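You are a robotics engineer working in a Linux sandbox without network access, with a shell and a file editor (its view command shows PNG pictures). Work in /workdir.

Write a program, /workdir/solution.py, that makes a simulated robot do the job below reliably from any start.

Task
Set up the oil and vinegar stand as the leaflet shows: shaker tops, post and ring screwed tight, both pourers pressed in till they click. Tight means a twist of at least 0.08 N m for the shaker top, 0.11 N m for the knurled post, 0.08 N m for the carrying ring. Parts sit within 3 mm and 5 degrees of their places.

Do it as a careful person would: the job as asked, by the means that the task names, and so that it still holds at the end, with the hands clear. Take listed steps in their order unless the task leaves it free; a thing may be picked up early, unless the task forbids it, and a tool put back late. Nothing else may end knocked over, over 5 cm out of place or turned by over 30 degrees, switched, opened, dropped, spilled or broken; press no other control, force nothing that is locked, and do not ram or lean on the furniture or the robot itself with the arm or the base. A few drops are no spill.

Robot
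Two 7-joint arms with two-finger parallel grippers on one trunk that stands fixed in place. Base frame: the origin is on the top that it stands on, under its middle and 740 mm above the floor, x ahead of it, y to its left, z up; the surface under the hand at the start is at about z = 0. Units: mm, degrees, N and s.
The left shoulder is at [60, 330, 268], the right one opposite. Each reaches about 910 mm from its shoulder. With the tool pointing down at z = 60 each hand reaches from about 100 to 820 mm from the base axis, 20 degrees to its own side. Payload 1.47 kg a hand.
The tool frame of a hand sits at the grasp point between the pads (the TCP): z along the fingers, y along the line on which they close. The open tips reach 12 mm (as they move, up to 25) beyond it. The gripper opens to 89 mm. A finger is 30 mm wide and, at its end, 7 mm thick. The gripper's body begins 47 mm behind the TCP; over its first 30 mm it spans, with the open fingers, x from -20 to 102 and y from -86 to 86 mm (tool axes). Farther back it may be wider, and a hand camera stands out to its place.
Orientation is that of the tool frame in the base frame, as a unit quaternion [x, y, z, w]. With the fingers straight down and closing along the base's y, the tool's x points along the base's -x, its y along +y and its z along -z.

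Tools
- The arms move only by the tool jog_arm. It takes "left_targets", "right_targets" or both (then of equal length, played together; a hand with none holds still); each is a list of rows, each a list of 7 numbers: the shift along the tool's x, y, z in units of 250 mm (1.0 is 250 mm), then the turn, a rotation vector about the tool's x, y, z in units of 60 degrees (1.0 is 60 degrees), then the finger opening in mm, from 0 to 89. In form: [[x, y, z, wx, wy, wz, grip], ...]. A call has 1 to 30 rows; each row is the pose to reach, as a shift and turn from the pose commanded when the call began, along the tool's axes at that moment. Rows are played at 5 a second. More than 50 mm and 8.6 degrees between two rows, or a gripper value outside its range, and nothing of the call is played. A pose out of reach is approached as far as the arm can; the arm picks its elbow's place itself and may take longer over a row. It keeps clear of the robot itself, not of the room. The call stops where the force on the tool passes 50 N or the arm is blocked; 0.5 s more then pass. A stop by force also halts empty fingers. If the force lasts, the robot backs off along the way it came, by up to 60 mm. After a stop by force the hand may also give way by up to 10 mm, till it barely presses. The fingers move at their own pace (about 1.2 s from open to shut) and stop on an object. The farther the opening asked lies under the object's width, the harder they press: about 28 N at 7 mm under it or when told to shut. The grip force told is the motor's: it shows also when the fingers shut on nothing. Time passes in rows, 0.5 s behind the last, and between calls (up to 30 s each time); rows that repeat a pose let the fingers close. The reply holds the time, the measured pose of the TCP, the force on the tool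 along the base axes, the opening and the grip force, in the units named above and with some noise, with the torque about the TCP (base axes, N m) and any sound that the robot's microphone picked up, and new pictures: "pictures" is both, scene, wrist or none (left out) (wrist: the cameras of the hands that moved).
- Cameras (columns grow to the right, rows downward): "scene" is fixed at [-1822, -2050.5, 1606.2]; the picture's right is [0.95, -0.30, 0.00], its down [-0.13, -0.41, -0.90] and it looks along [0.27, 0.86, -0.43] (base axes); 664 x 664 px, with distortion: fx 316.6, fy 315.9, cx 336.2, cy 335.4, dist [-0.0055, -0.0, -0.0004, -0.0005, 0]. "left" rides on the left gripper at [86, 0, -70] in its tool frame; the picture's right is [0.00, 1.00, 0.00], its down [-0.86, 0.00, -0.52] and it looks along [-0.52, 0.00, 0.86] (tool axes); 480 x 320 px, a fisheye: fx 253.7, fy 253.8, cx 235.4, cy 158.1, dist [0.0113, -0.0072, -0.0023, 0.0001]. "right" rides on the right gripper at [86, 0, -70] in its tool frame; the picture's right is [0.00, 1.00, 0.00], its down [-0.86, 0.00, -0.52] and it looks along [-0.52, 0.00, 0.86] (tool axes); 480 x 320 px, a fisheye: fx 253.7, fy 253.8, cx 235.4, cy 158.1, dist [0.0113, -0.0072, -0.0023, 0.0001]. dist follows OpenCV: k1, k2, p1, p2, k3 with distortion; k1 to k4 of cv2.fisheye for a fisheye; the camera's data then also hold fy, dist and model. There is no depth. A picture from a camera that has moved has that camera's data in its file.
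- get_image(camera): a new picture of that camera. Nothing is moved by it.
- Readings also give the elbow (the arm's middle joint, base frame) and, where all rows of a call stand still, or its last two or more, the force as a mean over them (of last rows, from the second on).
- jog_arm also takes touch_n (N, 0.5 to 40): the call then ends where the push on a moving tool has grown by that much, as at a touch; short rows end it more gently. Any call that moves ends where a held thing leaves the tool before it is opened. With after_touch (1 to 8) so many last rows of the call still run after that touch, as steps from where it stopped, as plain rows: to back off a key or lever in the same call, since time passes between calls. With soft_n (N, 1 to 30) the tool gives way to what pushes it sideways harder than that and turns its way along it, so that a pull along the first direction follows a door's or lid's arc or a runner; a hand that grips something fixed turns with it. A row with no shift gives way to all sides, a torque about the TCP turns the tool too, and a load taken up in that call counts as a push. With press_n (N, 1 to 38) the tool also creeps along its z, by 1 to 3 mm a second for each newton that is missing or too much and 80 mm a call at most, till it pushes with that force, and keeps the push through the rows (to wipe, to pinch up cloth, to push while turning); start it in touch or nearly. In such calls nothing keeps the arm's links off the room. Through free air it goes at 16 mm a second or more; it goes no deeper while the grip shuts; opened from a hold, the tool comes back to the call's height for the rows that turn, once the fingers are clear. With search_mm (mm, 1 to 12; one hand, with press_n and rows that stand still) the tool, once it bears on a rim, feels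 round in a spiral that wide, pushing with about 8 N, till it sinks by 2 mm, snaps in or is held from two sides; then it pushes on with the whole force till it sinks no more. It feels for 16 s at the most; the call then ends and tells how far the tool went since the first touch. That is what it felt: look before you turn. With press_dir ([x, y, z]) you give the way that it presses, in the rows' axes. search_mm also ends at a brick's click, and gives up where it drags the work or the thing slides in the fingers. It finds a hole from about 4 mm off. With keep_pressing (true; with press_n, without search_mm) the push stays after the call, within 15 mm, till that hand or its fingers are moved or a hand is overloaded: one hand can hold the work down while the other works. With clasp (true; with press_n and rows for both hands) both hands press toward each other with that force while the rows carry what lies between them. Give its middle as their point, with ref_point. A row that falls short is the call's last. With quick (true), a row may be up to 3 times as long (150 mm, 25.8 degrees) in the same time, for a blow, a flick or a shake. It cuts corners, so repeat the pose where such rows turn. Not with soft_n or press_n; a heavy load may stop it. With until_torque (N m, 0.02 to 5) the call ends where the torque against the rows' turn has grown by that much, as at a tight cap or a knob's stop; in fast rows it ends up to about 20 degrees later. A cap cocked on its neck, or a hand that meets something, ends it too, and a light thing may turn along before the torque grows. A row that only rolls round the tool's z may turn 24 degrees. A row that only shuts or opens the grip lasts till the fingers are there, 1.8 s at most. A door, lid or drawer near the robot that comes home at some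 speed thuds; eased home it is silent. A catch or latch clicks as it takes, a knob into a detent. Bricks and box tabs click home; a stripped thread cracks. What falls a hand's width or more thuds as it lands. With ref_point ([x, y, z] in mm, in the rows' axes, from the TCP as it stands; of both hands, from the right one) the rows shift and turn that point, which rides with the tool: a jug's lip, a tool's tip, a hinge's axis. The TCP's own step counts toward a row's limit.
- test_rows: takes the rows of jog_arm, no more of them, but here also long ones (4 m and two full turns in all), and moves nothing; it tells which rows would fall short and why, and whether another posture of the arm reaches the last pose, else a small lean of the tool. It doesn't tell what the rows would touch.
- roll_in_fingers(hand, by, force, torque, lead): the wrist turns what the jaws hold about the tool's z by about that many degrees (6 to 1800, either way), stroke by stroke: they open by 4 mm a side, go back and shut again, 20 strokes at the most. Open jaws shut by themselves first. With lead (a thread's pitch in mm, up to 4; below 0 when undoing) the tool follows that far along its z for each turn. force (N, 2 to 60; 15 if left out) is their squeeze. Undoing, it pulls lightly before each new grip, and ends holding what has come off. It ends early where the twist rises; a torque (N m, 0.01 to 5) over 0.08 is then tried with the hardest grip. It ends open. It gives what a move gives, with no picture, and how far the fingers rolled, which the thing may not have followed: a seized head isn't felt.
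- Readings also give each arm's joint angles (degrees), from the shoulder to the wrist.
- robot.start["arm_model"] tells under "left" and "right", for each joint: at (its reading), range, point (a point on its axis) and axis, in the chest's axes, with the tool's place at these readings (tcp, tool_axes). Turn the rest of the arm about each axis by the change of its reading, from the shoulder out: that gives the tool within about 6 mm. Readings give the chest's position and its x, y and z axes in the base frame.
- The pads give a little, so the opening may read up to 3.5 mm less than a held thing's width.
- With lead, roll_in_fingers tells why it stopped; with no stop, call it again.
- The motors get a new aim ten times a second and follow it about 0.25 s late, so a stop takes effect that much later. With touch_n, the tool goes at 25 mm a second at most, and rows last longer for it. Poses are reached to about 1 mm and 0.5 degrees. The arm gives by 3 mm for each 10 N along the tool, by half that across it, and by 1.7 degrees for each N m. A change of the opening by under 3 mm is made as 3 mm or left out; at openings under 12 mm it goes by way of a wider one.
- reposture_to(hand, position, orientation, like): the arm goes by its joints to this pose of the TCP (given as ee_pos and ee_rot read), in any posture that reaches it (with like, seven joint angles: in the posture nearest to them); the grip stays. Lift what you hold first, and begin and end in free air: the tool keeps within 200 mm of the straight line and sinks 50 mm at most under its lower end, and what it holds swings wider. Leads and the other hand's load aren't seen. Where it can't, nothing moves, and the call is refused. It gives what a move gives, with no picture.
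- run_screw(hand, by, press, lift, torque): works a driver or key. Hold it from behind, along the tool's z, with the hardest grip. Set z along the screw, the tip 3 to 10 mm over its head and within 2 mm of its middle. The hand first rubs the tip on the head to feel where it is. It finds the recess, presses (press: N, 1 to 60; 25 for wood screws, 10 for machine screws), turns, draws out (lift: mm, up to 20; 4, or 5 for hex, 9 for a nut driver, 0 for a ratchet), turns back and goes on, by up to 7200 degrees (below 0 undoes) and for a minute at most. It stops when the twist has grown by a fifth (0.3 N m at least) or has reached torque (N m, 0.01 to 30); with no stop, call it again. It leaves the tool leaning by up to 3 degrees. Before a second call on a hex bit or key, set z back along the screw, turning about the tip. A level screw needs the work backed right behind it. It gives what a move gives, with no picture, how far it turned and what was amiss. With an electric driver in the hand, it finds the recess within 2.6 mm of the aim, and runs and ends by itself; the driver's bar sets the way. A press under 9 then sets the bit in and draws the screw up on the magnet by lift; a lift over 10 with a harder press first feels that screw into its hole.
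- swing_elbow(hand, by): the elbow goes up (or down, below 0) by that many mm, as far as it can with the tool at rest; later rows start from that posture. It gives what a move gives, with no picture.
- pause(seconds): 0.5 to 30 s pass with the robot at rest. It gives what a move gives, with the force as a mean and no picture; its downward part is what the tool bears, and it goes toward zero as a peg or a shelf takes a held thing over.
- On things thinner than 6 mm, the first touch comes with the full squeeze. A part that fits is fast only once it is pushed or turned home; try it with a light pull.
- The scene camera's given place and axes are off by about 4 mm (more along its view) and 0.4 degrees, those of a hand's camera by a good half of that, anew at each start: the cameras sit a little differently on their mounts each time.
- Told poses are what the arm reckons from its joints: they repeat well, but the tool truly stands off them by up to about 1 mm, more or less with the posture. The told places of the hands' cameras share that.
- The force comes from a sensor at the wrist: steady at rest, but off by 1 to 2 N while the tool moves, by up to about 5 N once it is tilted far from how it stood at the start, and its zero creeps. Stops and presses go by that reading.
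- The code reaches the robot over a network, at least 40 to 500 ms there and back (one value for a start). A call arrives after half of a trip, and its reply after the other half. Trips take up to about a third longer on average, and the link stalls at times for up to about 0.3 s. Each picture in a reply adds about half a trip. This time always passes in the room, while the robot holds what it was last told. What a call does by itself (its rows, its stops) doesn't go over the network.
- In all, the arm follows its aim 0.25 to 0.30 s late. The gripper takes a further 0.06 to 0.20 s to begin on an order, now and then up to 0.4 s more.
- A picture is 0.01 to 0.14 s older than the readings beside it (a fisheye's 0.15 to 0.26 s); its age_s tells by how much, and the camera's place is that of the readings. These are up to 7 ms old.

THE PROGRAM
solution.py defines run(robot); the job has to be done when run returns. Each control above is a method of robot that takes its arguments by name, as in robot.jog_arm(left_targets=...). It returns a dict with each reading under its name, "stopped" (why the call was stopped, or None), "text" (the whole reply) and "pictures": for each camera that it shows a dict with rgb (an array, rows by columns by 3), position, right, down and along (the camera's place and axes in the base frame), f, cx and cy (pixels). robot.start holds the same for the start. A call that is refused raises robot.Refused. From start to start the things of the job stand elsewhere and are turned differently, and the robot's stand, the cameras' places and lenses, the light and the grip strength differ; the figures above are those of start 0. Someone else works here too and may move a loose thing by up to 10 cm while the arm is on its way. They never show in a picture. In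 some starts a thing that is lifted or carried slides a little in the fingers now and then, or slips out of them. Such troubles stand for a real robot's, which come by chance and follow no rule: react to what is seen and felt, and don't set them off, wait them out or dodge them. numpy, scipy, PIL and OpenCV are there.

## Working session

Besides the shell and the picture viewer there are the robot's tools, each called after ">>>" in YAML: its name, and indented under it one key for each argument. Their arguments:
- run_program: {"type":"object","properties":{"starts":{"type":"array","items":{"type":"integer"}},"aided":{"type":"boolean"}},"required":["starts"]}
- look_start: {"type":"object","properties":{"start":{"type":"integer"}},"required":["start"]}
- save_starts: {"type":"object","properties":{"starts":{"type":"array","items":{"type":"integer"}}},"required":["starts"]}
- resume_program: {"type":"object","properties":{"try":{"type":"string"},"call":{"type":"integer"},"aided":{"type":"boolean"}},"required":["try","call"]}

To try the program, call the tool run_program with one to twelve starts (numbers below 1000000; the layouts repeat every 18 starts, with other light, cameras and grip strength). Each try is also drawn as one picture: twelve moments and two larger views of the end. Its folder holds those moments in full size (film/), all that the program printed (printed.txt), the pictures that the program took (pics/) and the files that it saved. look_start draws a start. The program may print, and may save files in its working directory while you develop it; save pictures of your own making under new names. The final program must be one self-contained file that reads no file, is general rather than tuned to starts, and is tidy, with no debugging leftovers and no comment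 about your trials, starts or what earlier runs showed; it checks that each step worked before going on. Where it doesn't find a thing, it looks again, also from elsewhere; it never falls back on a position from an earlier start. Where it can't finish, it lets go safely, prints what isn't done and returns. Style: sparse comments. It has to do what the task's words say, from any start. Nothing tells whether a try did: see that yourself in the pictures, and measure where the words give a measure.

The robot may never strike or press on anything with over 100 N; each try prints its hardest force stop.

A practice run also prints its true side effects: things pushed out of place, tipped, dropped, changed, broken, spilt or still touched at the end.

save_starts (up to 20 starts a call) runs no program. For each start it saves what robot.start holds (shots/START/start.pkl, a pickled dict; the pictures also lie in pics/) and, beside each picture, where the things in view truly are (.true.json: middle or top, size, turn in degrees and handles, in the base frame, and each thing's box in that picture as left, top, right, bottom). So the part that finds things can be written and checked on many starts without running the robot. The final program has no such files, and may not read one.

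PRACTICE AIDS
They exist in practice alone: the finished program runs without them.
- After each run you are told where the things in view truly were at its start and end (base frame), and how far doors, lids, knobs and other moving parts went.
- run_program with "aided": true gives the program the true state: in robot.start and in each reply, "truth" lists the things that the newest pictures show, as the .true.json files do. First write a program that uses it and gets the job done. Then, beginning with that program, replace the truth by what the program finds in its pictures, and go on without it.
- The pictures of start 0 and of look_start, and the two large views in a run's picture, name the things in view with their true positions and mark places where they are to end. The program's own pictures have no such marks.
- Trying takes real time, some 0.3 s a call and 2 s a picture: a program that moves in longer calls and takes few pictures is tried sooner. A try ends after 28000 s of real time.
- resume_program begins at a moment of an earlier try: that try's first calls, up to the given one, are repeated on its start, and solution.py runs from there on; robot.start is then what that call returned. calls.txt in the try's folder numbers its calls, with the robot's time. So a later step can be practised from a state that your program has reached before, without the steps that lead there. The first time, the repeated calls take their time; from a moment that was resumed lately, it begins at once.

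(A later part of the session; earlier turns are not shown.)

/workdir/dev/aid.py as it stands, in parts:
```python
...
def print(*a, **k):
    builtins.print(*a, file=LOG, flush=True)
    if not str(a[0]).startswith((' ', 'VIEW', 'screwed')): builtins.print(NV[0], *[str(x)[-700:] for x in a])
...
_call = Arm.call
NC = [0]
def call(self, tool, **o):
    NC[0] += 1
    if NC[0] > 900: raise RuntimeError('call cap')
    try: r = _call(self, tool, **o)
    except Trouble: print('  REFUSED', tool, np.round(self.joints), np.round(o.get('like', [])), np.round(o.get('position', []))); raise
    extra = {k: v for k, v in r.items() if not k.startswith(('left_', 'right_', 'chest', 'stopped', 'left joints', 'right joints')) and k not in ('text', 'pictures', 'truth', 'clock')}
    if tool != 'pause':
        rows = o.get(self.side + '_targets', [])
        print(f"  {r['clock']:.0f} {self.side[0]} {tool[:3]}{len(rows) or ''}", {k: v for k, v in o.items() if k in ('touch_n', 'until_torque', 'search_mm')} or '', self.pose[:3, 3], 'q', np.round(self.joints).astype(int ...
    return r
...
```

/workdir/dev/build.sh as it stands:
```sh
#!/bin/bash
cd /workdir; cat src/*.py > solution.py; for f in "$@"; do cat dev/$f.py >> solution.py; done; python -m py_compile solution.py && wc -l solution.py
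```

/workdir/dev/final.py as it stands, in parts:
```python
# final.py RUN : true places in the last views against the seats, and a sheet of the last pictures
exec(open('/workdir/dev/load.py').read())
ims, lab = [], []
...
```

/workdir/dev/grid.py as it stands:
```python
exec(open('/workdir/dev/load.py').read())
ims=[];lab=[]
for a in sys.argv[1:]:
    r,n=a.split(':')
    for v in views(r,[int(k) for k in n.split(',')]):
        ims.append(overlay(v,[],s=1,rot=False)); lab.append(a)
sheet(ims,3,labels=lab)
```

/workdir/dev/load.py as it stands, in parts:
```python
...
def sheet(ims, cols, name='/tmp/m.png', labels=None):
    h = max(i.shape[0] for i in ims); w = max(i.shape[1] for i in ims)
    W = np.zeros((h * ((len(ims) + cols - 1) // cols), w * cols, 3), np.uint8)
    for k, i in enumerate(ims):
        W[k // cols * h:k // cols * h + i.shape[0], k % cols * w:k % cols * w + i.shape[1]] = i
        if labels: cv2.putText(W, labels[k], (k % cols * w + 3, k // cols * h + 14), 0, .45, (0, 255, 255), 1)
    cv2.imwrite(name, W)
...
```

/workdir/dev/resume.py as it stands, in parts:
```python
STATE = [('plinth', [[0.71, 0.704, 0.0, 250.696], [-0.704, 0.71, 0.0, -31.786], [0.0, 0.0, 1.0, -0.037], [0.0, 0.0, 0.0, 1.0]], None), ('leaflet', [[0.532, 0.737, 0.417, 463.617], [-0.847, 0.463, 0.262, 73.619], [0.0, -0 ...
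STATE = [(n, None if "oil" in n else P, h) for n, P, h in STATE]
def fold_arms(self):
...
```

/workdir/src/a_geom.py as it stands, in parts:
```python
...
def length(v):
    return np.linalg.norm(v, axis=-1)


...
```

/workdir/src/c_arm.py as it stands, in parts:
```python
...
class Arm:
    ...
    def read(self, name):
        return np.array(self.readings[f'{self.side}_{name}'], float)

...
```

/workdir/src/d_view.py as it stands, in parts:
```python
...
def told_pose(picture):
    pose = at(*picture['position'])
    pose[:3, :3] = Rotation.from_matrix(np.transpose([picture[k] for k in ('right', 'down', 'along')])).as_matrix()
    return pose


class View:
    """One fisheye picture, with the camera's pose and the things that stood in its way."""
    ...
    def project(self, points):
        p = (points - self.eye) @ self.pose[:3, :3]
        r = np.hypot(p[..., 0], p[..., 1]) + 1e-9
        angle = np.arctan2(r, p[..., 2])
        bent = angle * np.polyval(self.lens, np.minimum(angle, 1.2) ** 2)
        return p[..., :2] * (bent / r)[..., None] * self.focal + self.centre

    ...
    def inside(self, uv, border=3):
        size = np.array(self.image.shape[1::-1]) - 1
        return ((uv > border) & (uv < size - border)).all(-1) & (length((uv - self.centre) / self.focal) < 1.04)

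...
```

View /workdir/runs/059_start84/film.png

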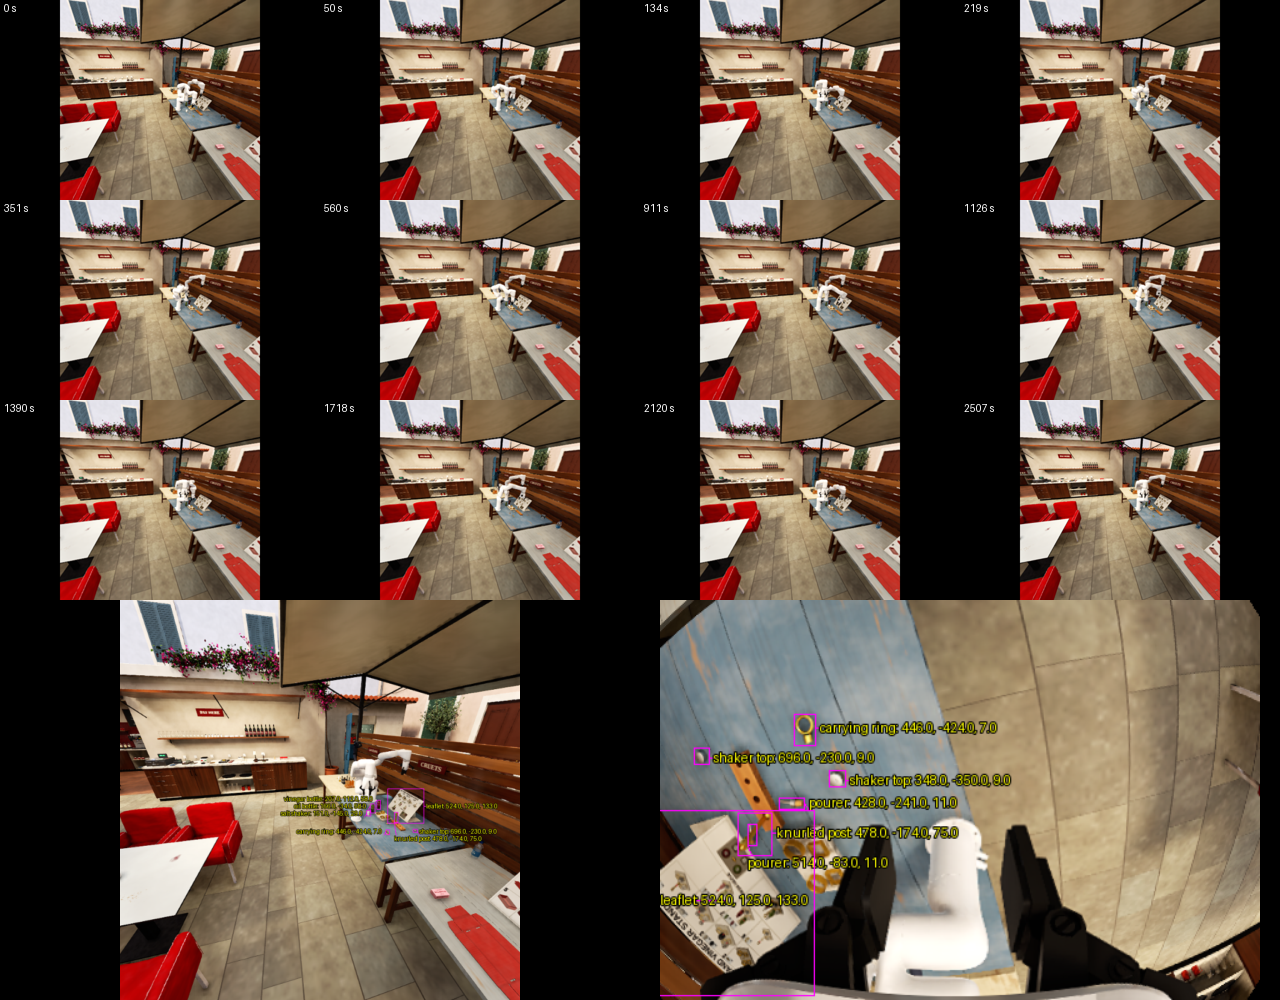

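```bash
cd /workdir && python - <<'EOF'
exec(open('/workdir/dev/load.py').read())
fs=sorted(f for f in glob.glob('runs/059_start84/pics/*.png') if 'scene' not in f)
print(len(fs), fs[:14]); print(open(fs[12].replace('.png','.json')).read()[:700])
ims=[];lab=[]
for f in fs[9:40]:
    j=json.load(open(f.replace('.png','.json'))); im=cv2.imread(f); j['rgb']=im[...,::-1]
    v=View(j,told_pose(j)); uv=v.project(np.array([151,-145,29.])); d=length(v.eye-[151,-145,29])
    if v.inside(uv,10):
        h=60*254/d; M=np.array([[110/h,0,-(uv[0]-h)*110/h],[0,110/h,-(uv[1]-h)*110/h]])
        ims.append(cv2.warpAffine(im,M,(220,220),flags=cv2.INTER_CUBIC)); lab.append(os.path.basename(f))
sheet(ims[:18],6,labels=lab[:18])
EOF
```

```text
279 ['runs/059_start84/pics/000_left.png', 'runs/059_start84/pics/000_right.png', 'runs/059_start84/pics/007_left.png', 'runs/059_start84/pics/012_right.png', 'runs/059_start84/pics/020_right.png', 'runs/059_start84/pics/024_right.png', 'runs/059_start84/pics/029_right.png', 'runs/059_start84/pics/033_right.png', 'runs/059_start84/pics/036_right.png', 'runs/059_start84/pics/046_left.png', 'runs/059_start84/pics/062_left.png', 'runs/059_start84/pics/066_left.png', 'runs/059_start84/pics/070_left.png', 'runs/059_start84/pics/073_left.png']
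{"position": [122.9, -130.9, 342.5], "right": [-0.8617, 0.5075, 0.0031], "down": [0.4474, 0.7567, 0.4767], "along": [0.2396, 0.4121, -0.8791], "f": 253.7, "cx": 235.4, "cy": 158.1, "fy": 253.8, "dist": [0.0113, -0.0072, -0.0023, 0.0001], "model": "fisheye", "age_s": 0.238}
```

View /tmp/m.png

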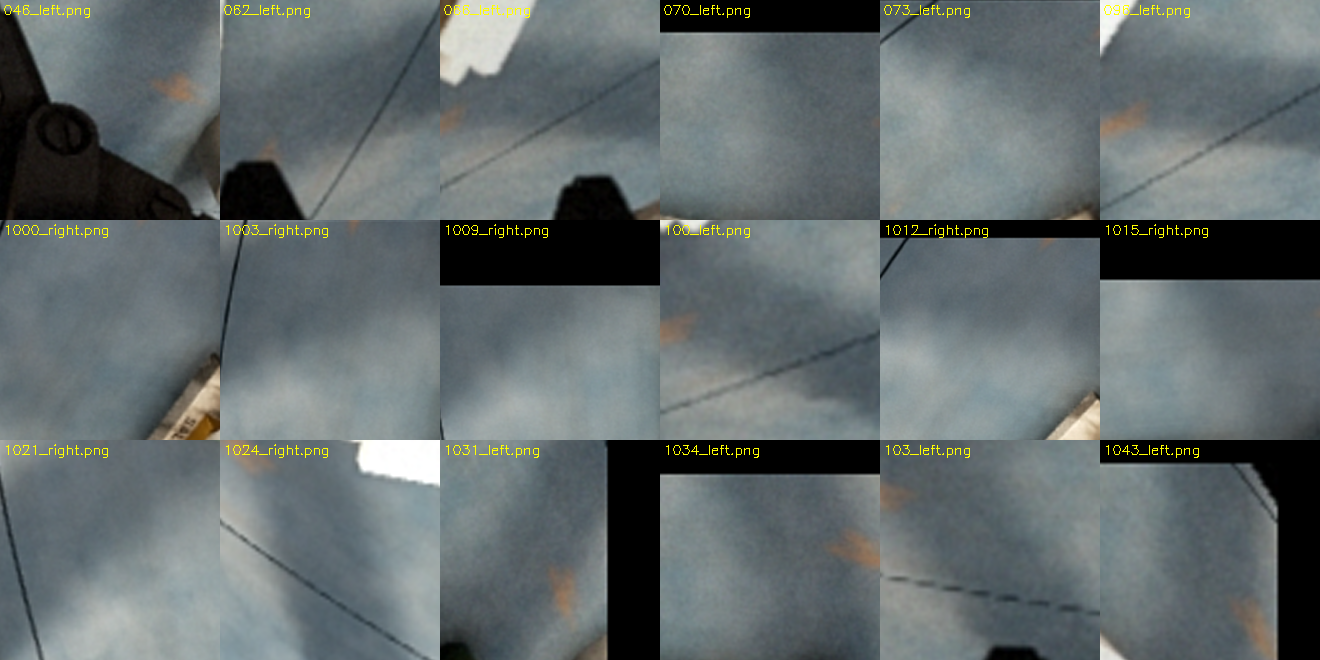

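```bash
cd /workdir && python - <<'EOF'
exec(open('/workdir/dev/load.py').read())
fs=sorted((f for f in glob.glob('runs/059_start84/pics/*.png') if 'scene' not in f), key=lambda f:int(os.path.basename(f).split('_')[0]))
sel=fs[8:16]+fs[-4:]
sheet([cv2.imread(f) for f in sel],3,labels=[os.path.basename(f)+str(json.load(open(f.replace('.png','.json')))['position']) for f in sel])
EOF
grep -c jog_arm runs/059_start84/calls.txt; grep jog_arm runs/059_start84/calls.txt | awk '{printf "%s ", $1}'
```

```text
91
1 2 11 30 38 39 40 41 44 45 47 65 68 69 70 71 73 75 210 212 213 214 217 218 257 262 263 264 266 267 269 351 358 359 410 417 418 469 475 476 477 478 480 481 483 624 630 631 632 633 635 636 638 799 802 803 804 806 808 821 825 826 827 830 831 832 979 981 982 983 985 987 1085 1092 1093 1098 1099 1100 1102 1104 1117 1128 1133 1134 1135 1136 1142 1143 1144 1145 1146 
```

View /tmp/m.png

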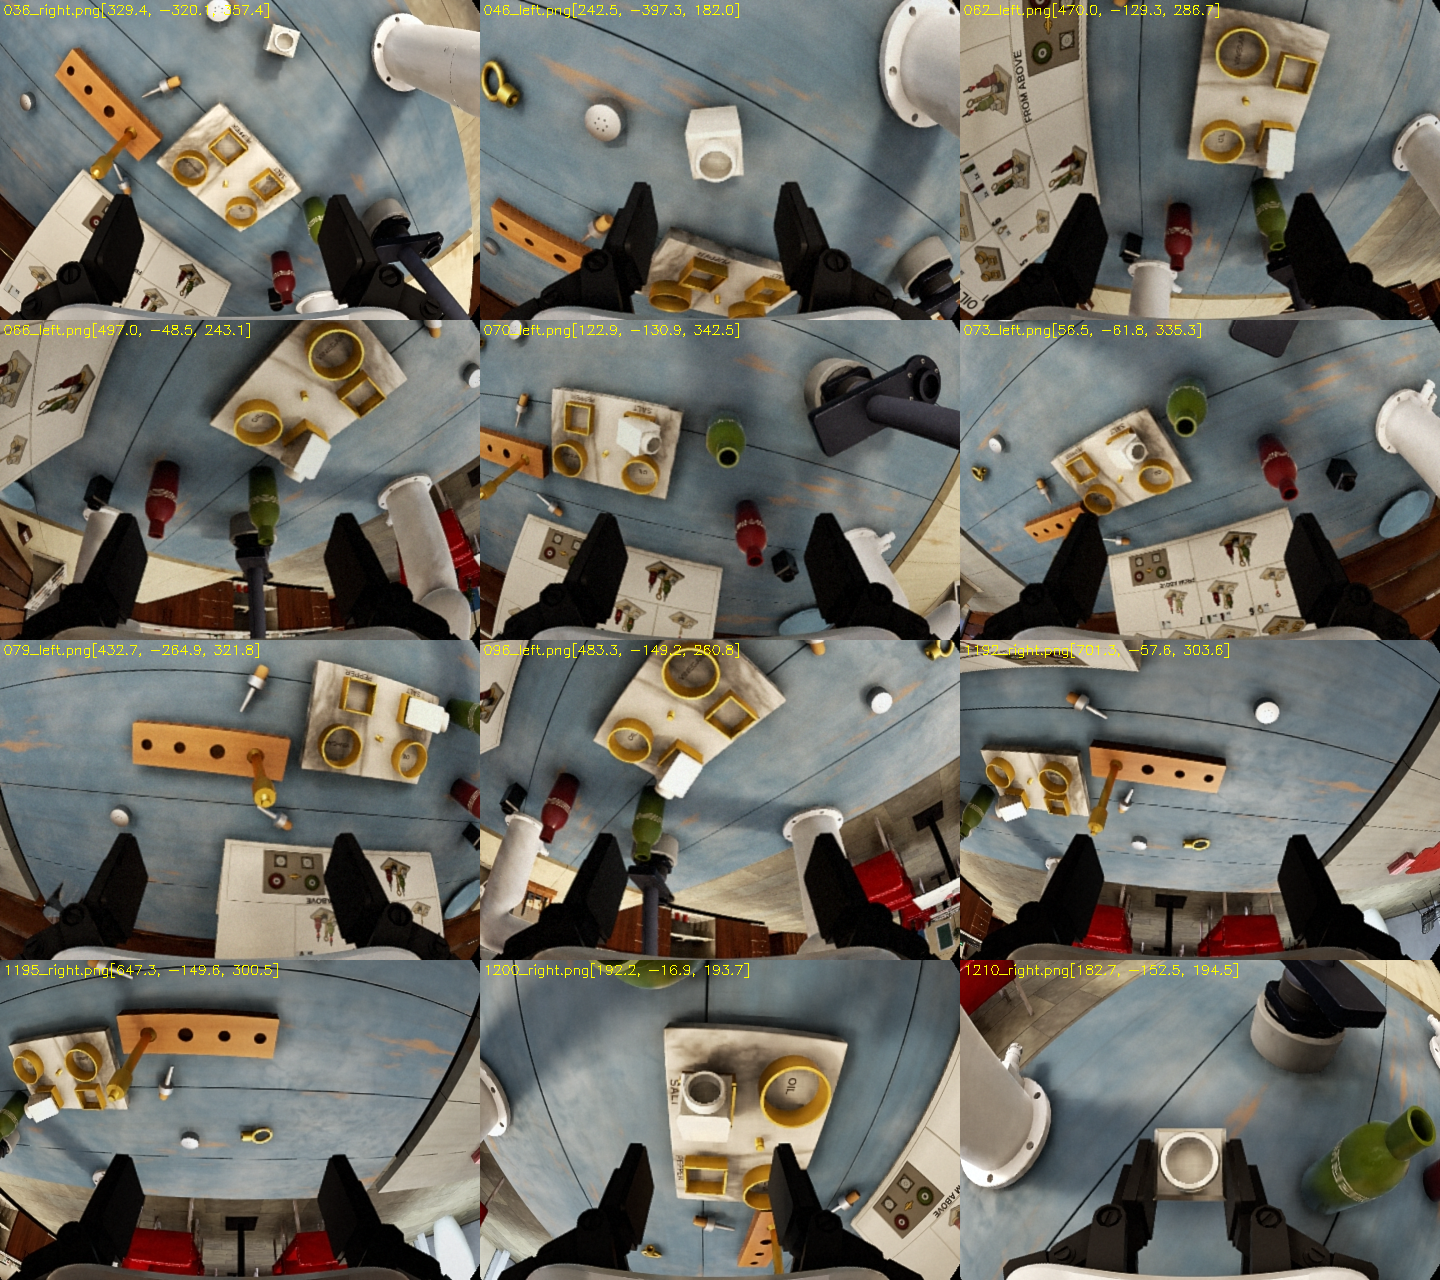

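```bash
cd /workdir && sed -i 's/if NC\[0\] > 900:/if NC[0] > CAP:/; s/^NC = \[0\]/NC = [0]; CAP = 900/' dev/aid.py && printf '\nCAP = 220\n' > dev/cap.py && dev/build.sh aid cap && cat dev/resume.py dev/mkresume.py
```

```text
1836 solution.py

STATE = [('plinth', [[0.71, 0.704, 0.0, 250.696], [-0.704, 0.71, 0.0, -31.786], [0.0, 0.0, 1.0, -0.037], [0.0, 0.0, 0.0, 1.0]], None), ('leaflet', [[0.532, 0.737, 0.417, 463.617], [-0.847, 0.463, 0.262, 73.619], [0.0, -0.492, 0.87, -0.0], [0.0, 0.0, 0.0, 1.0]], None), ('block', [[-0.706, -0.709, 0.0, 458.197], [0.709, -0.706, 0.0, -159.879], [0.0, 0.0, 1.0, 0.0], [0.0, 0.0, 0.0, 1.0]], None), ('oil bottle', [[-0.213, -0.977, 0.0, 78.062], [0.977, -0.213, 0.0, -104.568], [0.0, 0.0, 1.0, -0.0], [0.0, 0.0, 0.0, 1.0]], None), ('vinegar bottle', [[0.315, 0.949, 0.0, 101.634], [-0.949, 0.315, 0.0, 137.924], [0.0, 0.0, 1.0, 0.0], [0.0, 0.0, 0.0, 1.0]], None), ('salt shaker', [[-0.703, 0.711, 0.0, 193.421], [-0.711, -0.703, 0.0, -25.516], [0.0, 0.0, 1.0, 19.963], [0.0, 0.0, 0.0, 1.0]], 'plinth'), ('pepper shaker', [[0.715, 0.699, 0.0, 257.31], [-0.699, 0.715, 0.0, -89.436], [0.0, 0.0, 1.0, 19.963], [0.0, 0.0, 0.0, 1.0]], 'plinth'), ('knurled post', [[0.702, 0.712, 0.0, 258.921], [-0.712, 0.702, 0.0, -23.787], [0.0, 0.0, 1.0, 19.966], [0.0, 0.0, 0.0, 1.0]], 'plinth'), ('carrying ring', [[0.713, 0.701, 0.0, 258.921], [-0.701, 0.713, 0.0, -23.787], [0.0, 0.0, 1.0, 149.969], [0.0, 0.0, 0.0, 1.0]], 'knurled post'), ('pourer', [[-0.0, -0.596, -0.803, 441.514], [0.0, -0.803, 0.596, -220.235], [-1.0, 0.0, 0.0, 11.0], [0.0, 0.0, 0.0, 1.0]], None), ('pourer', [[-0.0, -0.656, -0.755, 509.967], [0.0, -0.755, 0.656, -113.915], [-1.0, 0.0, 0.0, 11.0], [0.0, 0.0, 0.0, 1.0]], None), ('shaker top', [[0.546, -0.838, 0.0, 193.421], [0.838, 0.546, 0.0, -25.516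], [0.0, 0.0, 1.0, 67.964], [0.0, 0.0, 0.0, 1.0]], 'salt shaker'), ('shaker top', [[0.03, -1.0, 0.0, 257.31], [1.0, 0.03, 0.0, -89.436], [0.0, 0.0, 1.0, 67.965], [0.0, 0.0, 0.0, 1.0]], 'pepper shaker')]
STATE = [(n, None if "oil" in n else P, h) for n, P, h in STATE]
def fold_arms(self):
    cell = self.cell
    for t, (n, P, h) in zip(cell.things, STATE): t.pose = None if P is None else np.array(P)
    for t, (n, P, h) in zip(cell.things, STATE):
        if h and P: t.ride_on(t.base); t.home = True
        if not P: t.handled = True
    cell.set_table(cell.things[0].pose)
    self.sight.prior = around(np.array([80,-50,0]), 100)
    self.parts = self.parts[:7]
Job.fold_arms = fold_arms
_run2 = run
def run(robot):
    row = [[0, 0, 0, 0, 0, 0, 89]]
    robot.jog_arm(left_targets=row, right_targets=row, pictures='none')
    robot.start.update(robot.pause(seconds=1))
    robot.start['pictures'] = dict((s, robot.get_image(camera=s)['pictures'][s]) for s in HANDS)
    _run2(robot)
# mkresume.py RUN VIEW : writes dev/resume.py, which starts from what was believed at that view
import pickle, sys, numpy as np
run, n = sys.argv[1], int(sys.argv[2])
d = pickle.load(open(f'/workdir/runs/{run}/v{n:03d}.pkl', 'rb'))
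state = [(name, None if P is None else P.round(3).tolist(), h) for name, P, h in d['things']]
open('/workdir/dev/resume.py', 'w').write(f'''
STATE = {state!r}
def fold_arms(self):
    cell = self.cell
    for t, (n, P, h) in zip(cell.things, STATE): t.pose = None if P is None else np.array(P)
    for t, (n, P, h) in zip(cell.things, STATE):
        if h and P: t.ride_on(t.base); t.home = True
        if not P: t.handled = True
    cell.set_table(cell.things[0].pose)
    self.sight.prior = around(np.array({sys.argv[3]}), 100)
    self.parts = self.parts[:{sys.argv[4]}]
Job.fold_arms = fold_arms
_run2 = run
def run(robot):
    row = [[0, 0, 0, 0, 0, 0, 89]]
    robot.jog_arm(left_targets=row, right_targets=row, pictures='none')
    robot.start.update(robot.pause(seconds=1))
    robot.start['pictures'] = dict((s, robot.get_image(camera=s)['pictures'][s]) for s in HANDS)
    _run2(robot)
''')
calls = [l.split() for l in open(f'/workdir/runs/{run}/calls.txt')]
print([c for c in calls if c[-1] == 'get_image'][n - 1], [(n, h) for n, P, h in state], [t for t in d['truth'] if 'top' in t['name']])
```

>>> run_program:
  starts: [84]
  aided: true

```text
start 84: the program ran to its end; ended at 412 s after 251 calls; force stops 0; side effects: none; picture: runs/060_start84/film.png
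truly, at the start (base frame, mm): salt shaker middle [267.0, -314.0, 29.0], turned -101.0 degrees; pepper shaker middle [196.0, 253.0, 29.0], turned 16.0 degrees; oil bottle middle [166.0, -34.0, 58.0], turned -40.0 degrees; vinegar bottle middle [207.0, 112.0, 58.0], turned -10.0 degrees; shaker top middle [696.0, -230.0, 9.0], turned -12.0 degrees; shaker top middle [348.0, -350.0, 9.0], turned -36.0 degrees; knurled post middle [478.0, -174.0, 75.0], turned -47.0 degrees; carrying ring middle [446.0, -424.0, 7.0], turned 39.0 degrees; pourer middle [428.0, -241.0, 11.0], turned -156.0 degrees; pourer middle [514.0, -83.0, 11.0], turned 105.0 degrees; leaflet middle [524.0, 125.0, 133.0], turned -47.0 degrees; marble plinth middle [322.0, -103.0, 20.0], turned -45.0 degrees; fittings block middle [519.0, -218.0, 10.0], turned -47.0 degrees
truly, at the end (base frame, mm): salt shaker middle [265.0, -96.0, 49.0], turned -47.0 degrees; pepper shaker middle [328.0, -160.0, 49.0], turned 46.0 degrees; oil bottle middle [166.0, -34.0, 58.0], turned -40.0 degrees; vinegar bottle middle [207.0, 112.0, 58.0], turned -10.0 degrees; shaker top middle [265.0, -96.0, 77.0], turned -155.0 degrees; shaker top middle [328.0, -160.0, 77.0], turned 155.0 degrees; knurled post middle [330.0, -94.0, 90.0], turned -41.0 degrees; carrying ring middle [330.0, -94.0, 181.0], turned -129.0 degrees; pourer middle [428.0, -241.0, 11.0], turned -156.0 degrees; pourer middle [514.0, -83.0, 11.0], turned 105.0 degrees; marble plinth middle [322.0, -103.0, 20.0], turned -45.0 degrees; fittings block middle [519.0, -218.0, 10.0], turned -47.0 degrees; leaflet middle [524.0, 125.0, 133.0], turned -47.0 degrees
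9 no free way for the right arm
29 dabs carrying ring 5
31 [0]) % 180 * ring)
  File "solution.py", line 470, in roll
    self.follow(pose @ rot_z(np.linspace(start, end, int(abs(end - start) / 22) + 2)[1:]))
    ~~~~~~~~~~~^^^^^^^^^^^^^^^^^^^^^^^^^^^^^^^^^^^^^^^^^^^^^^^^^^^^^^^^^^^^^^^^^^^^^^^^^^^
  File "solution.py", line 461, in follow
    reply = self.jog(poses[start:start + 26], hold if start + 26 >= len(poses) else 0, **options)
  File "solution.py", line 450, in jog
    reply = self.call('jog_arm', pictures='none', **{f'{self.side}_targets': rows + rows[-1:] * hold}, **options)
  File "solution.py", line 1748, in call
    if NC[0] > CAP: raise RuntimeError('call cap')
                    ^^^^^^^^^^^^^^^^^^^^^^^^^^^^^^
RuntimeError: call cap

31 cpu 28.663247274
```

```bash
cd /workdir && grep -E "^VIEW" runs/060_start84/log.txt | head -8; python dev/mkresume.py 060_start84 $(grep -m1 -E "^VIEW .* pick" runs/060_start84/log.txt | cut -d' ' -f2) "[265,-96,0]" 1 >/dev/null; python - <<'EOF'
s=open('/workdir/dev/resume.py').read()
s=s.replace("def fold_arms(self):","STATE = [(n, None if 'salt' in n else P, h) for n, P, h in STATE]\ndef fold_arms(self):")
s=s.replace("if not P: t.handled = True","if not P: t.handled = True; t.last_seen = np.array([265, -96, 90.])")
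open('/workdir/dev/resume.py','w').write(s)
EOF
printf '\nCAP = 110\n' > dev/cap.py; dev/build.sh aid cap resume
```

```text
VIEW 1 fold_arms left cpu 0
VIEW 2 fold_arms right cpu 1
VIEW 3 search right cpu 4
VIEW 4 search right cpu 7
VIEW 5 search right cpu 10
VIEW 6 search right cpu 10
VIEW 7 pick left cpu 12
VIEW 8 bring_over left cpu 12
1856 solution.py
```

>>> resume_program:
  try: "059_start84"
  call: 48
  aided: true

```text
start 84: the program ran to its end; ended at 432 s after 118 calls; force stops 0; side effects: none; picture: runs/061_start84/film.png
truly, at the start (base frame, mm): salt shaker middle [267.0, -314.0, 29.0], turned -101.0 degrees; pepper shaker middle [196.0, 253.0, 29.0], turned 16.0 degrees; oil bottle middle [166.0, -34.0, 58.0], turned -40.0 degrees; vinegar bottle middle [207.0, 112.0, 58.0], turned -10.0 degrees; shaker top middle [696.0, -230.0, 9.0], turned -12.0 degrees; shaker top middle [348.0, -350.0, 9.0], turned -36.0 degrees; knurled post middle [478.0, -174.0, 75.0], turned -47.0 degrees; carrying ring middle [446.0, -424.0, 7.0], turned 39.0 degrees; pourer middle [428.0, -241.0, 11.0], turned -156.0 degrees; pourer middle [514.0, -83.0, 11.0], turned 105.0 degrees; leaflet middle [524.0, 125.0, 133.0], turned -47.0 degrees; marble plinth middle [322.0, -103.0, 20.0], turned -45.0 degrees; fittings block middle [519.0, -218.0, 10.0], turned -47.0 degrees
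truly, at the end (base frame, mm): salt shaker middle [258.0, -90.0, 50.0], turned -45.0 degrees; pepper shaker middle [196.0, 253.0, 29.0], turned 16.0 degrees; oil bottle middle [166.0, -34.0, 58.0], turned -40.0 degrees; vinegar bottle middle [207.0, 112.0, 58.0], turned -10.0 degrees; shaker top middle [696.0, -230.0, 9.0], turned -12.0 degrees; shaker top middle [348.0, -350.0, 9.0], turned -36.0 degrees; knurled post middle [478.0, -174.0, 75.0], turned -47.0 degrees; carrying ring middle [446.0, -424.0, 7.0], turned 39.0 degrees; pourer middle [428.0, -241.0, 11.0], turned -156.0 degrees; pourer middle [514.0, -83.0, 11.0], turned 105.0 degrees; marble plinth middle [322.0, -103.0, 20.0], turned -45.0 degrees; meze plate middle [230.0, 541.0, 10.0], turned -70.0 degrees
4 refound salt shaker 4 0.67 [ 101.7 -402.4   35.1] 119.0 truth [258.0, -90.0, 50.0] -45.0 52 err [-156.3 -312.4  -14.9]
4 BAD FIND salt shaker 0.67 [ 101.7 -402.4   35.1] truth [258.0, -90.0, 50.0] -45.0 52 err [-156.3 -312.4  -14.9]
4 out of reach
4 out of reach
4 out of reach
4 out of reach
4 out of reach
4 out of reach
4 out of reach
4 out of reach
4 out of reach
4 out of reach
4 out of reach
4 out of reach
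4 out of reach
4 out of reach
4 tempt
    self.attempt(self.back_off, arm)
    ~~~~~~~~~~~~^^^^^^^^^^^^^^^^^^^^
  File "solution.py", line 1704, in attempt
    return action(*arguments)
  File "solution.py", line 1690, in back_off
    arm.set_grip(arm.width + 12)
    ~~~~~~~~~~~~^^^^^^^^^^^^^^^^
  File "solution.py", line 475, in set_grip
    return self.jog(self.aim[None])
           ~~~~~~~~^^^^^^^^^^^^^^^^
  File "solution.py", line 450, in jog
    reply = self.call('jog_arm', pictures='none', **{f'{self.side}_targets': rows + rows[-1:] * hold}, **options)
  File "solution.py", line 1748, in call
    if NC[0] > CAP: raise RuntimeError('call cap')
                    ^^^^^^^^^^^^^^^^^^^^^^^^^^^^^^
RuntimeError: call cap

4 cpu 165.273670476
```

```bash
cd /workdir && head -48 runs/061_start84/log.txt | sed "s/'head pan, tilt': \[[^]]*\]//" | cut -c1-330
```

```text
    cal 0.67 [ 4.6 -0.1  1.4]
    cal 0.67 [ 4.6 -0.1  1.4]
    cal 0.67 [ 4.6 -0.   1.4]
    cal 0.62 [ 1.3 -4.7  1.5]
    cal 0.61 [ 1.2 -4.7  1.5]
    cal 0.61 [ 1.3 -4.7  1.5]
  81 l jog1  [394.7 -70.3 229.2] q [49 16  1 95  2 76 11] w 88.7 F [0.4 0.4 0.4] Tz 0.02  
  83 l rep  [362.6 -86.6 239. ] q [49 18 -1 91 11 84 40] w 88.7 F [0.4 0.  0.2] Tz 0.01  
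    cal 0.69 [ 4.6 -0.1  1.4]
    cal 0.69 [ 4.6 -0.1  1.4]
    cal 0.69 [ 4.6 -0.1  1.4]
VIEW 1 search left cpu 1
  86 l rep  [ 440.4 -126.9  224.9] q [47 29  0 78  9 78 60] w 88.7 F [0.7 0.3 0.2] Tz 0.00  
    cal 0.69 [ 4.6 -0.1  1.5]
    cal 0.68 [ 4.6 -0.1  1.4]
    cal 0.69 [ 4.6 -0.1  1.4]
VIEW 2 search left cpu 1
  90 l rep  [379.6 -83.4 264.5] q [49 10 -1 99 11 73 78] w 88.7 F [0.5 0.1 0.1] Tz 0.00  
    cal 0.69 [ 4.6 -0.1  1.4]
    cal 0.69 [ 4.6 -0.1  1.4]
    cal 0.69 [ 4.6 -0.1  1.4]
VIEW 3 search left cpu 3
  95 l rep  [288.3  42.2 271.9] q [ 46 -24   2 134   8  66 118] w 88.7 F [0.3 0.2 0.1] Tz 0.00  
    cal 0.7 [ 4.6 -0.1  1.4]
    cal 0.69 [ 4.6 -0.1  1.4]
    cal 0.7 [ 4.6 -0.1  1.3]
VIEW 4 search left cpu 5
refound salt shaker 4 0.67 [ 101.7 -402.4   35.1] 119.0 truth [258.0, -90.0, 50.0] -45.0 52 err [-156.3 -312.4  -14.9]
BAD FIND salt shaker 0.67 [ 101.7 -402.4   35.1] truth [258.0, -90.0, 50.0] -45.0 52 err [-156.3 -312.4  -14.9]
  114 r jog1  [ 241.8 -645.3  487.3] q [-59 -14  -1  88   0 106   0] w 0.0 F [-0.3 -0.4 -0.3] Tz 0.00  
  116 l rep  [355.1 241.9 342.9] q [ 12 -35   1 130   4  83  58] w 88.7 F [0.2 0.  0.5] Tz -0.01  
  118 l rep  [275.7 408.7 400.8] q [-19 -45   0 125   0 100   1] w 88.7 F [0.5 0.1 0.2] Tz 0.00  
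  122 r rep  [ 133.3 -417.9  151. ] q [ -55  -38   -3  163    3   88 -124] w 0.0 F [-0.6 -0.1 -0.2] Tz -0.05  
  124 r jog15 {'touch_n': 4} [ 123.7 -397.9  116.8] q [ -55  -40   -3  170    3   83 -124] w 0.0 F [-0.6 -0.4 -0.3] Tz -0.06  {'right hand out of reach, approached as far as the arm can': "row 11 (row 11: the arm would meet the robot's body; short by 3.0 mm and 0.0 degrees)"}
out of reach
  129 r jog1  [ 123.9 -398.2  116.8] q [ -55  -40   -3  170    3   83 -124] w 11.5 F [ 0.5 -1.6 -0.9] Tz -0.10  
  130 r jog2  [ 133.2 -418.3  149.6] q [ -54  -38   -4  163    2   88 -124] w 12.1 F [-0.6 -0.4 -0.5] Tz -0.06  
  143 r jog1  [ 133.3 -418.4  149.5] q [ -54  -38   -4  163    2   88 -124] w 0.0 F [-0.8 -0.3 -0.5] Tz -0.07  
  145 r rep  [ 120.5 -426.9  150.9] q [-60 -43   2 165   1  88 -78] w 0.0 F [-0.3 -0.2 -0.5] Tz -0.02  
  148 r jog15 {'touch_n': 4} [ 109.5 -407.9  112.9] q [-60 -45   1 173   1  82 -77] w 0.0 F [-0.5 -0.4 -0.5] Tz -0.04  {'right hand out of reach, approached as far as the arm can': "row 12 (row 12: the arm would meet the robot's body; short by 4.0 mm and 0.0 degrees)"}
out of reach
  152 r jog1  [ 109.5 -408.   113. ] q [-60 -45   1 173   1  82 -77] w 12.1 F [-0.2 -0.6 -0.6] Tz -0.03  
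  153 r jog2  [ 119.7 -424.5  147.7] q [-59 -44   1 166   1  87 -77] w 12.1 F [-0.4 -0.3 -0.6] Tz -0.04  
  166 r jog1  [ 119.7 -424.6  148. ] q [-59 -44   1 166   1  88 -77] w 0.0 F [-0.4 -0.1 -0.4] Tz -0.03  
  169 r rep  [ 137.3 -410.9  147.5] q [-38 -40   0 164  -4  88  16] w 0.0 F [ 0.2 -0.1  0. ] Tz 0.00  
  172 r rep  [ 155.1 -395.8  148.1] q [-16 -37   0 164  -9  88 109] w 0.0 F [0.9 0.2 0. ] Tz 0.03  
  175 r jog15 {'touch_n': 4} [ 131.7 -395.2  116. ] q [-18 -39   0 170 -10  83 109] w 0.0 F [1.1 0.2 0.1] Tz 0.03  {'right hand out of reach, approached as far as the arm can': "row 11 (row 11: the arm would meet the robot's body; short by 4.0 mm and 0.0 degrees)"}
out of reach
```

```bash
cd /workdir && python dev/grid.py 061_start84:1,2,3,4
```

```text
(no output)
```

View /tmp/m.png

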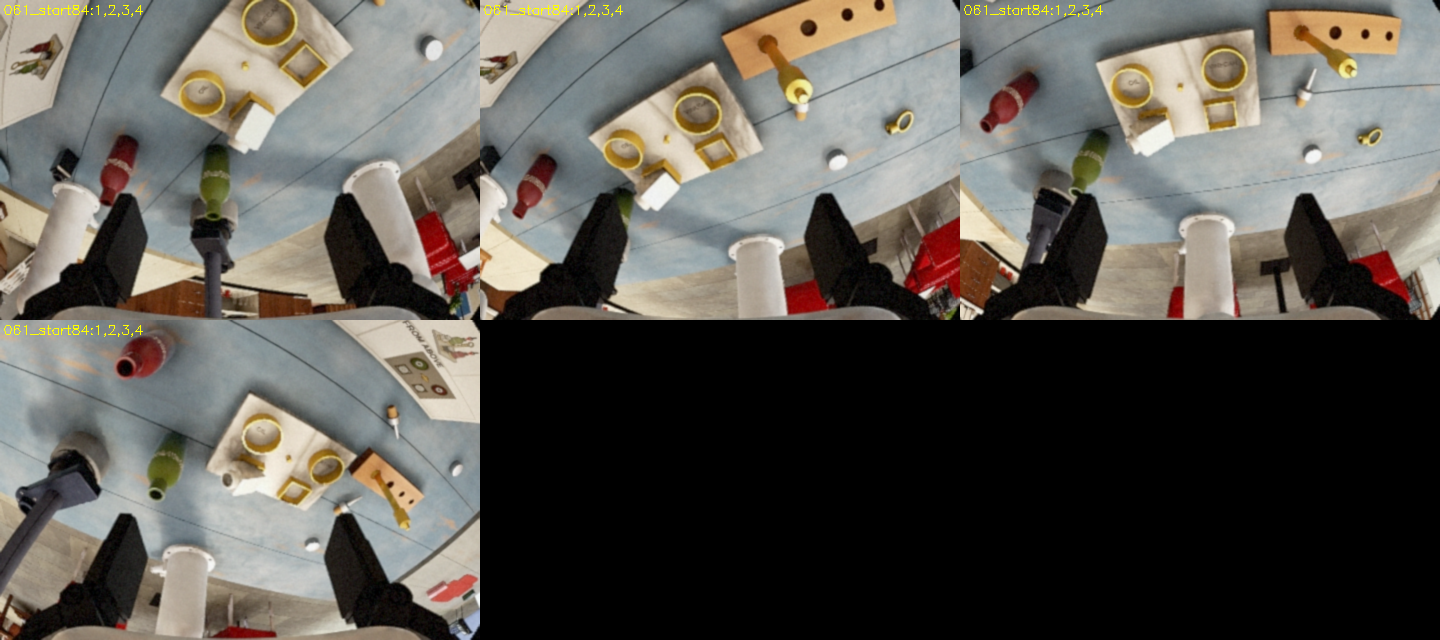

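```bash
cd /workdir && last=""; for d in $(ls -d runs/0*_start* | sort | awk -F_ '!s[$1]++'); do l=$(grep -A2 -E "part.taken|part.host, part.local.*= .*arm" $d/solution.py 2>/dev/null | grep -E "RISE|at\(z=" | head -1); if [ "$l" != "$last" ]; then echo "$d $l"; last="$l"; fi; done; echo; grep -hE "^refound" runs/04[0-9]*/log.txt runs/05*/log.txt | awk '{$1="";print}' | sed -E 's/ +/ /g; s/err.*//' | awk '{ if ($NF+0 > 3 && ($NF+0 < 88 || $NF+0 > 100)) print }' | cut -c1-130; echo; grep -c "BAD FIND" runs/04*/log.txt runs/05*/log.txt | grep -v ":0"
```

```text
runs/029_start16         arm.follow(at(z=np.array([.5, 1, 2, 3, 5, 10, RISE])) @ arm.aim)

 carrying ring 4 0.64 [ 406.6 -240.9 18.2] 96.0 truth [415.0, -249.0, 19.0] -84.0 125 
 carrying ring 4 0.83 [ 415.6 -249.6 18.5] 125.0 truth [415.0, -249.0, 19.0] -80.0 126 
 salt shaker 4 0.8 [265.5 76.1 23.2] 118.0 truth [267.0, 76.0, 24.0] 6.0 120 

runs/040_start17/log.txt:1
runs/054_start70/log.txt:1
```

```bash
cd /workdir && last=""; for d in $(ls -d runs/0*_start* | sort | awk -F_ '!s[$1]++'); do l=$(grep -E "\[\.5, 1, 2" $d/solution.py 2>/dev/null| head -1); if [ "$l" != "$last" ]; then echo "$d $l"; last="$l"; first=${first:-$d}; fi; done; n=${first:5:3}; prev=$(ls -d runs/0*_start* | sort | awk -F_ '!s[$1]++' | grep -B1 "runs/$n" | head -1); echo $prev $first; diff $prev/solution.py $first/solution.py | grep -B8 -A5 "\[\.5, 1, 2" | cut -c1-170; grep -hE "left the tool|slipped" runs/${prev:5:3}*/{printed,log}.txt 2>/dev/null | cut -c1-230 | head
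```

```text
runs/024_start0         arm.follow(at(z=np.array([.5, 1, 2, 3, 5, 10, RISE])) @ arm.aim)
runs/025_start3 
runs/028_start10         arm.follow(at(z=np.array([.5, 1, 2, 3, 5, 10, RISE])) @ arm.aim)
runs/023_start3 runs/024_start0
>         if arm.straight(pose, step=5, touch_n=7)['stopped']:
>             raise self.lose(part)
>         arm.set_grip(0)
>         if abs(arm.width - hold.width) > 3.5:
>             raise self.lose(part)
>         arm.load, arm.hold = part, hold
>         part.ride_on(arm)
>         part.local = inv(held)
>         arm.follow(at(z=np.array([.5, 1, 2, 3, 5, 10, RISE])) @ arm.aim)
> 
>     def bring_over(self, arm, seats):
>         """Brings the part in the hand over one of the seats. Returns that seat and a picture from there."""
>         part = arm.load
>         plan = self.cell.plan_place(arm, part, seats, inv(part.local), arm.hold)
```

```bash
cd /workdir && grep -n -A14 "arm.set_grip(0)" runs/023_start3/solution.py | head -40 | cut -c1-160; grep -lE "left the tool|slipped" runs/0[012]*/*.txt 2>/dev/null; tail -n 12 runs/023*/printed.txt | cut -c1-200 | head -60
```

```text
435:    arm.set_grip(0); print(arm.width)
436-    for rep in range(2):
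437-        for k in range(8):
438-            arm.straight(arm.aim @ at(z=-1)); print(arm.pose[:3, 3], arm.read('wrist_force'), truth()[1:])
439-        turn(-37, 8, .1)
440-        r = arm.straight(arm.aim @ at(z=11), step=1, touch_n=4); print(arm.pose[:3, 3], arm.read('wrist_force'), r['stopped'], truth()[1:])
441-    for k in range(8):
442-        if turn(150, 10, .2, .55): break
443:        arm.set_grip(56); arm.follow(arm.aim @ rot_z(np.linspace(0, -180, 10)[1:])); arm.set_grip(0)
444-        if turn(30, 10, .2, .1): break
runs/012_start3/printed.txt
runs/014_start3/printed.txt
runs/024_start1/printed.txt
runs/029_start16/log.txt
runs/029_start16/printed.txt
30 0.2 turned 30.0 T [-0.04 -0.02  0.01] F [-0.3  0.5  0.5] q7 102.4  None [('post', [323.0, 43.0, 90.0], -146.0, 0), ('ring', [324.0, 43.0, 182.0], 58.0, 0), ('inth', [311.0, 43.0, 20.0], -90.0, 0)]
150 0.2 turned 149.9 T [ 0.01 -0.08  0.01] F [-1.2  4.2  1.3] q7 -43.4  None [('post', [323.0, 43.0, 90.0], -146.0, 0), ('ring', [324.0, 43.0, 181.0], -91.0, 0), ('inth', [311.0, 43.0, 20.0], -90.0, 0
30 0.2 turned 29.7 T [-0.01  0.01 -0.01] F [-0.2  0.3  0.7] q7 102.1  None [('post', [323.0, 43.0, 90.0], -146.0, 0), ('ring', [324.0, 43.0, 181.0], -121.0, 0), ('inth', [311.0, 43.0, 20.0], -90.0, 0)
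150 0.2 turned 149.9 T [0.13 0.03 0.02] F [1.  2.6 0.5] q7 -43.7  None [('post', [323.0, 43.0, 90.0], -146.0, 0), ('ring', [323.0, 43.0, 181.0], 89.0, 0), ('inth', [311.0, 43.0, 20.0], -90.0, 0)]
30 0.2 turned 29.9 T [-0.03  0.03  0.02] F [0.  0.5 0.5] q7 102.3  None [('post', [323.0, 43.0, 90.0], -146.0, 0), ('ring', [324.0, 43.0, 181.0], 59.0, 0), ('inth', [311.0, 43.0, 20.0], -90.0, 0)]
150 0.2 turned 149.9 T [-0.02  0.02 -0.01] F [0.5 0.4 0.5] q7 -43.6  None [('post', [323.0, 43.0, 90.0], -146.0, 0), ('ring', [323.0, 43.0, 180.0], -91.0, 0), ('inth', [311.0, 43.0, 20.0], -90.0, 0)]
30 0.2 turned 29.7 T [-0.01 -0.03 -0.01] F [-0.4  0.3  0.7] q7 102.7  None [('post', [323.0, 43.0, 90.0], -146.0, 0), ('ring', [324.0, 43.0, 180.0], -121.0, 0), ('inth', [311.0, 43.0, 20.0], -90.0, 0)
150 0.2 turned 149.9 T [0.18 0.06 0.03] F [0.3 2.2 0.9] q7 -44.0  None [('post', [323.0, 43.0, 90.0], -146.0, 0), ('ring', [323.0, 43.0, 180.0], 89.0, 0), ('inth', [311.0, 43.0, 20.0], -90.0, 0)]
30 0.2 turned 29.7 T [-0.04 -0.05  0.02] F [-0.3  0.4  0.6] q7 102.5  None [('post', [323.0, 43.0, 90.0], -146.0, 0), ('ring', [323.0, 43.0, 179.0], 59.0, 0), ('inth', [311.0, 43.0, 20.0], -90.0, 0)]
150 0.2 turned 149.9 T [-0.03 -0.05  0.  ] F [-0.2  0.1  0.3] q7 -43.9  None [('post', [323.0, 43.0, 90.0], -146.0, 0), ('ring', [323.0, 43.0, 179.0], -91.0, 0), ('inth', [311.0, 43.0, 20.0], -90.0, 0
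30 0.2 turned 29.6 T [-0.03 -0.02  0.12] F [-0.3  0.1  0.5] q7 102.8  None [('post', [323.0, 43.0, 90.0], -146.0, 0), ('ring', [323.0, 43.0, 179.0], -121.0, 0), ('inth', [311.0, 43.0, 20.0], -90.0, 0)
150 0.2 turned 7.0 T [-0.08 -0.08  0.63] F [-1.8 -1.7  0.5] q7 95.5 stopped in row 3 (le None [('post', [324.0, 43.0, 90.0], -151.0, 0), ('ring', [324.0, 43.0, 179.0], -128.0, 0), ('inth', [311.0, 43.
```

```bash
cd /workdir && grep -n -B1 -A7 "arm.set_grip(0)" runs/014_start3/solution.py | head -24 | cut -c1-160; grep -B3 -E "left the tool|slipped" runs/012_start3/printed.txt runs/014_start3/printed.txt | cut -c1-260 | head -20
```

```text
runs/012_start3/printed.txt-5 go [542.4, -190.1, 26.7] z [ 0.  0. -1.] yaw -102.0 w 45.2 0.1 F [-0.3, 0.2, -0.3] T [-0.03, -0.03, 0.0]   q [ 16  24   0 121   0  34 -62] t 404.4
runs/012_start3/printed.txt-6 go [542.3, -190.1, 26.7] z [ 0.  0. -1.] yaw -102.0 w 21.6 27.6 F [-0.3, 0.2, -0.3] T [-0.02, -0.02, 0.0]   q [ 16  24   0 121   0  34 -62] t 405.9
runs/012_start3/printed.txt-7 go [541.4, -190.2, 307.8] z [-0.  0. -1.] yaw -102.0 w 21.6 27.5 F [0.1, 0.0, -0.6] T [0.01, 0.03, -0.01]   q [ 15   4   2  99   0  77 -62] t 407.9
runs/012_start3/printed.txt:8 rp [472.4, -171.9, 308.4] z [ 0.56  0.23 -0.8 ] yaw -157.3 w 10.4 0.1 F [0.0, 0.3, -0.7] T [-0.01, -0.05, -0.03] stopped (right hand): the held thing left the tool; the commanded pose is now the measured one {'heard': 'thud'} q [ 
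--
runs/014_start3/printed.txt-18 go [336.7, -5.9, 170.9] z [-0.    0.01 -1.  ] yaw 90.1 w 26.0 4.4 F [-3.4, -1.8, 15.5] T [-0.06, 0.08, 0.0]  {'heard': 'snap'} q [ 50  -4  -1 132   0  52 139] t 447.6
runs/014_start3/printed.txt-    e pourer [338.0, -6.0, 151.0] -162.0 1 [120.0, 183.0]
runs/014_start3/printed.txt-    e pourer [210.0, -130.0, 11.0] 128.0 90 [0.0, 22.0]
runs/014_start3/printed.txt:20 go [335.7, -8.4, 228.3] z [ 0.  0. -1.] yaw 90.2 w 11.2 0.0 F [-0.3, 0.0, 0.0] T [0.01, -0.01, -0.02] stopped in row 3 (right hand): the held thing left the tool; the commanded pose is now the measured one  q [ 50  -9   0 126   0
```

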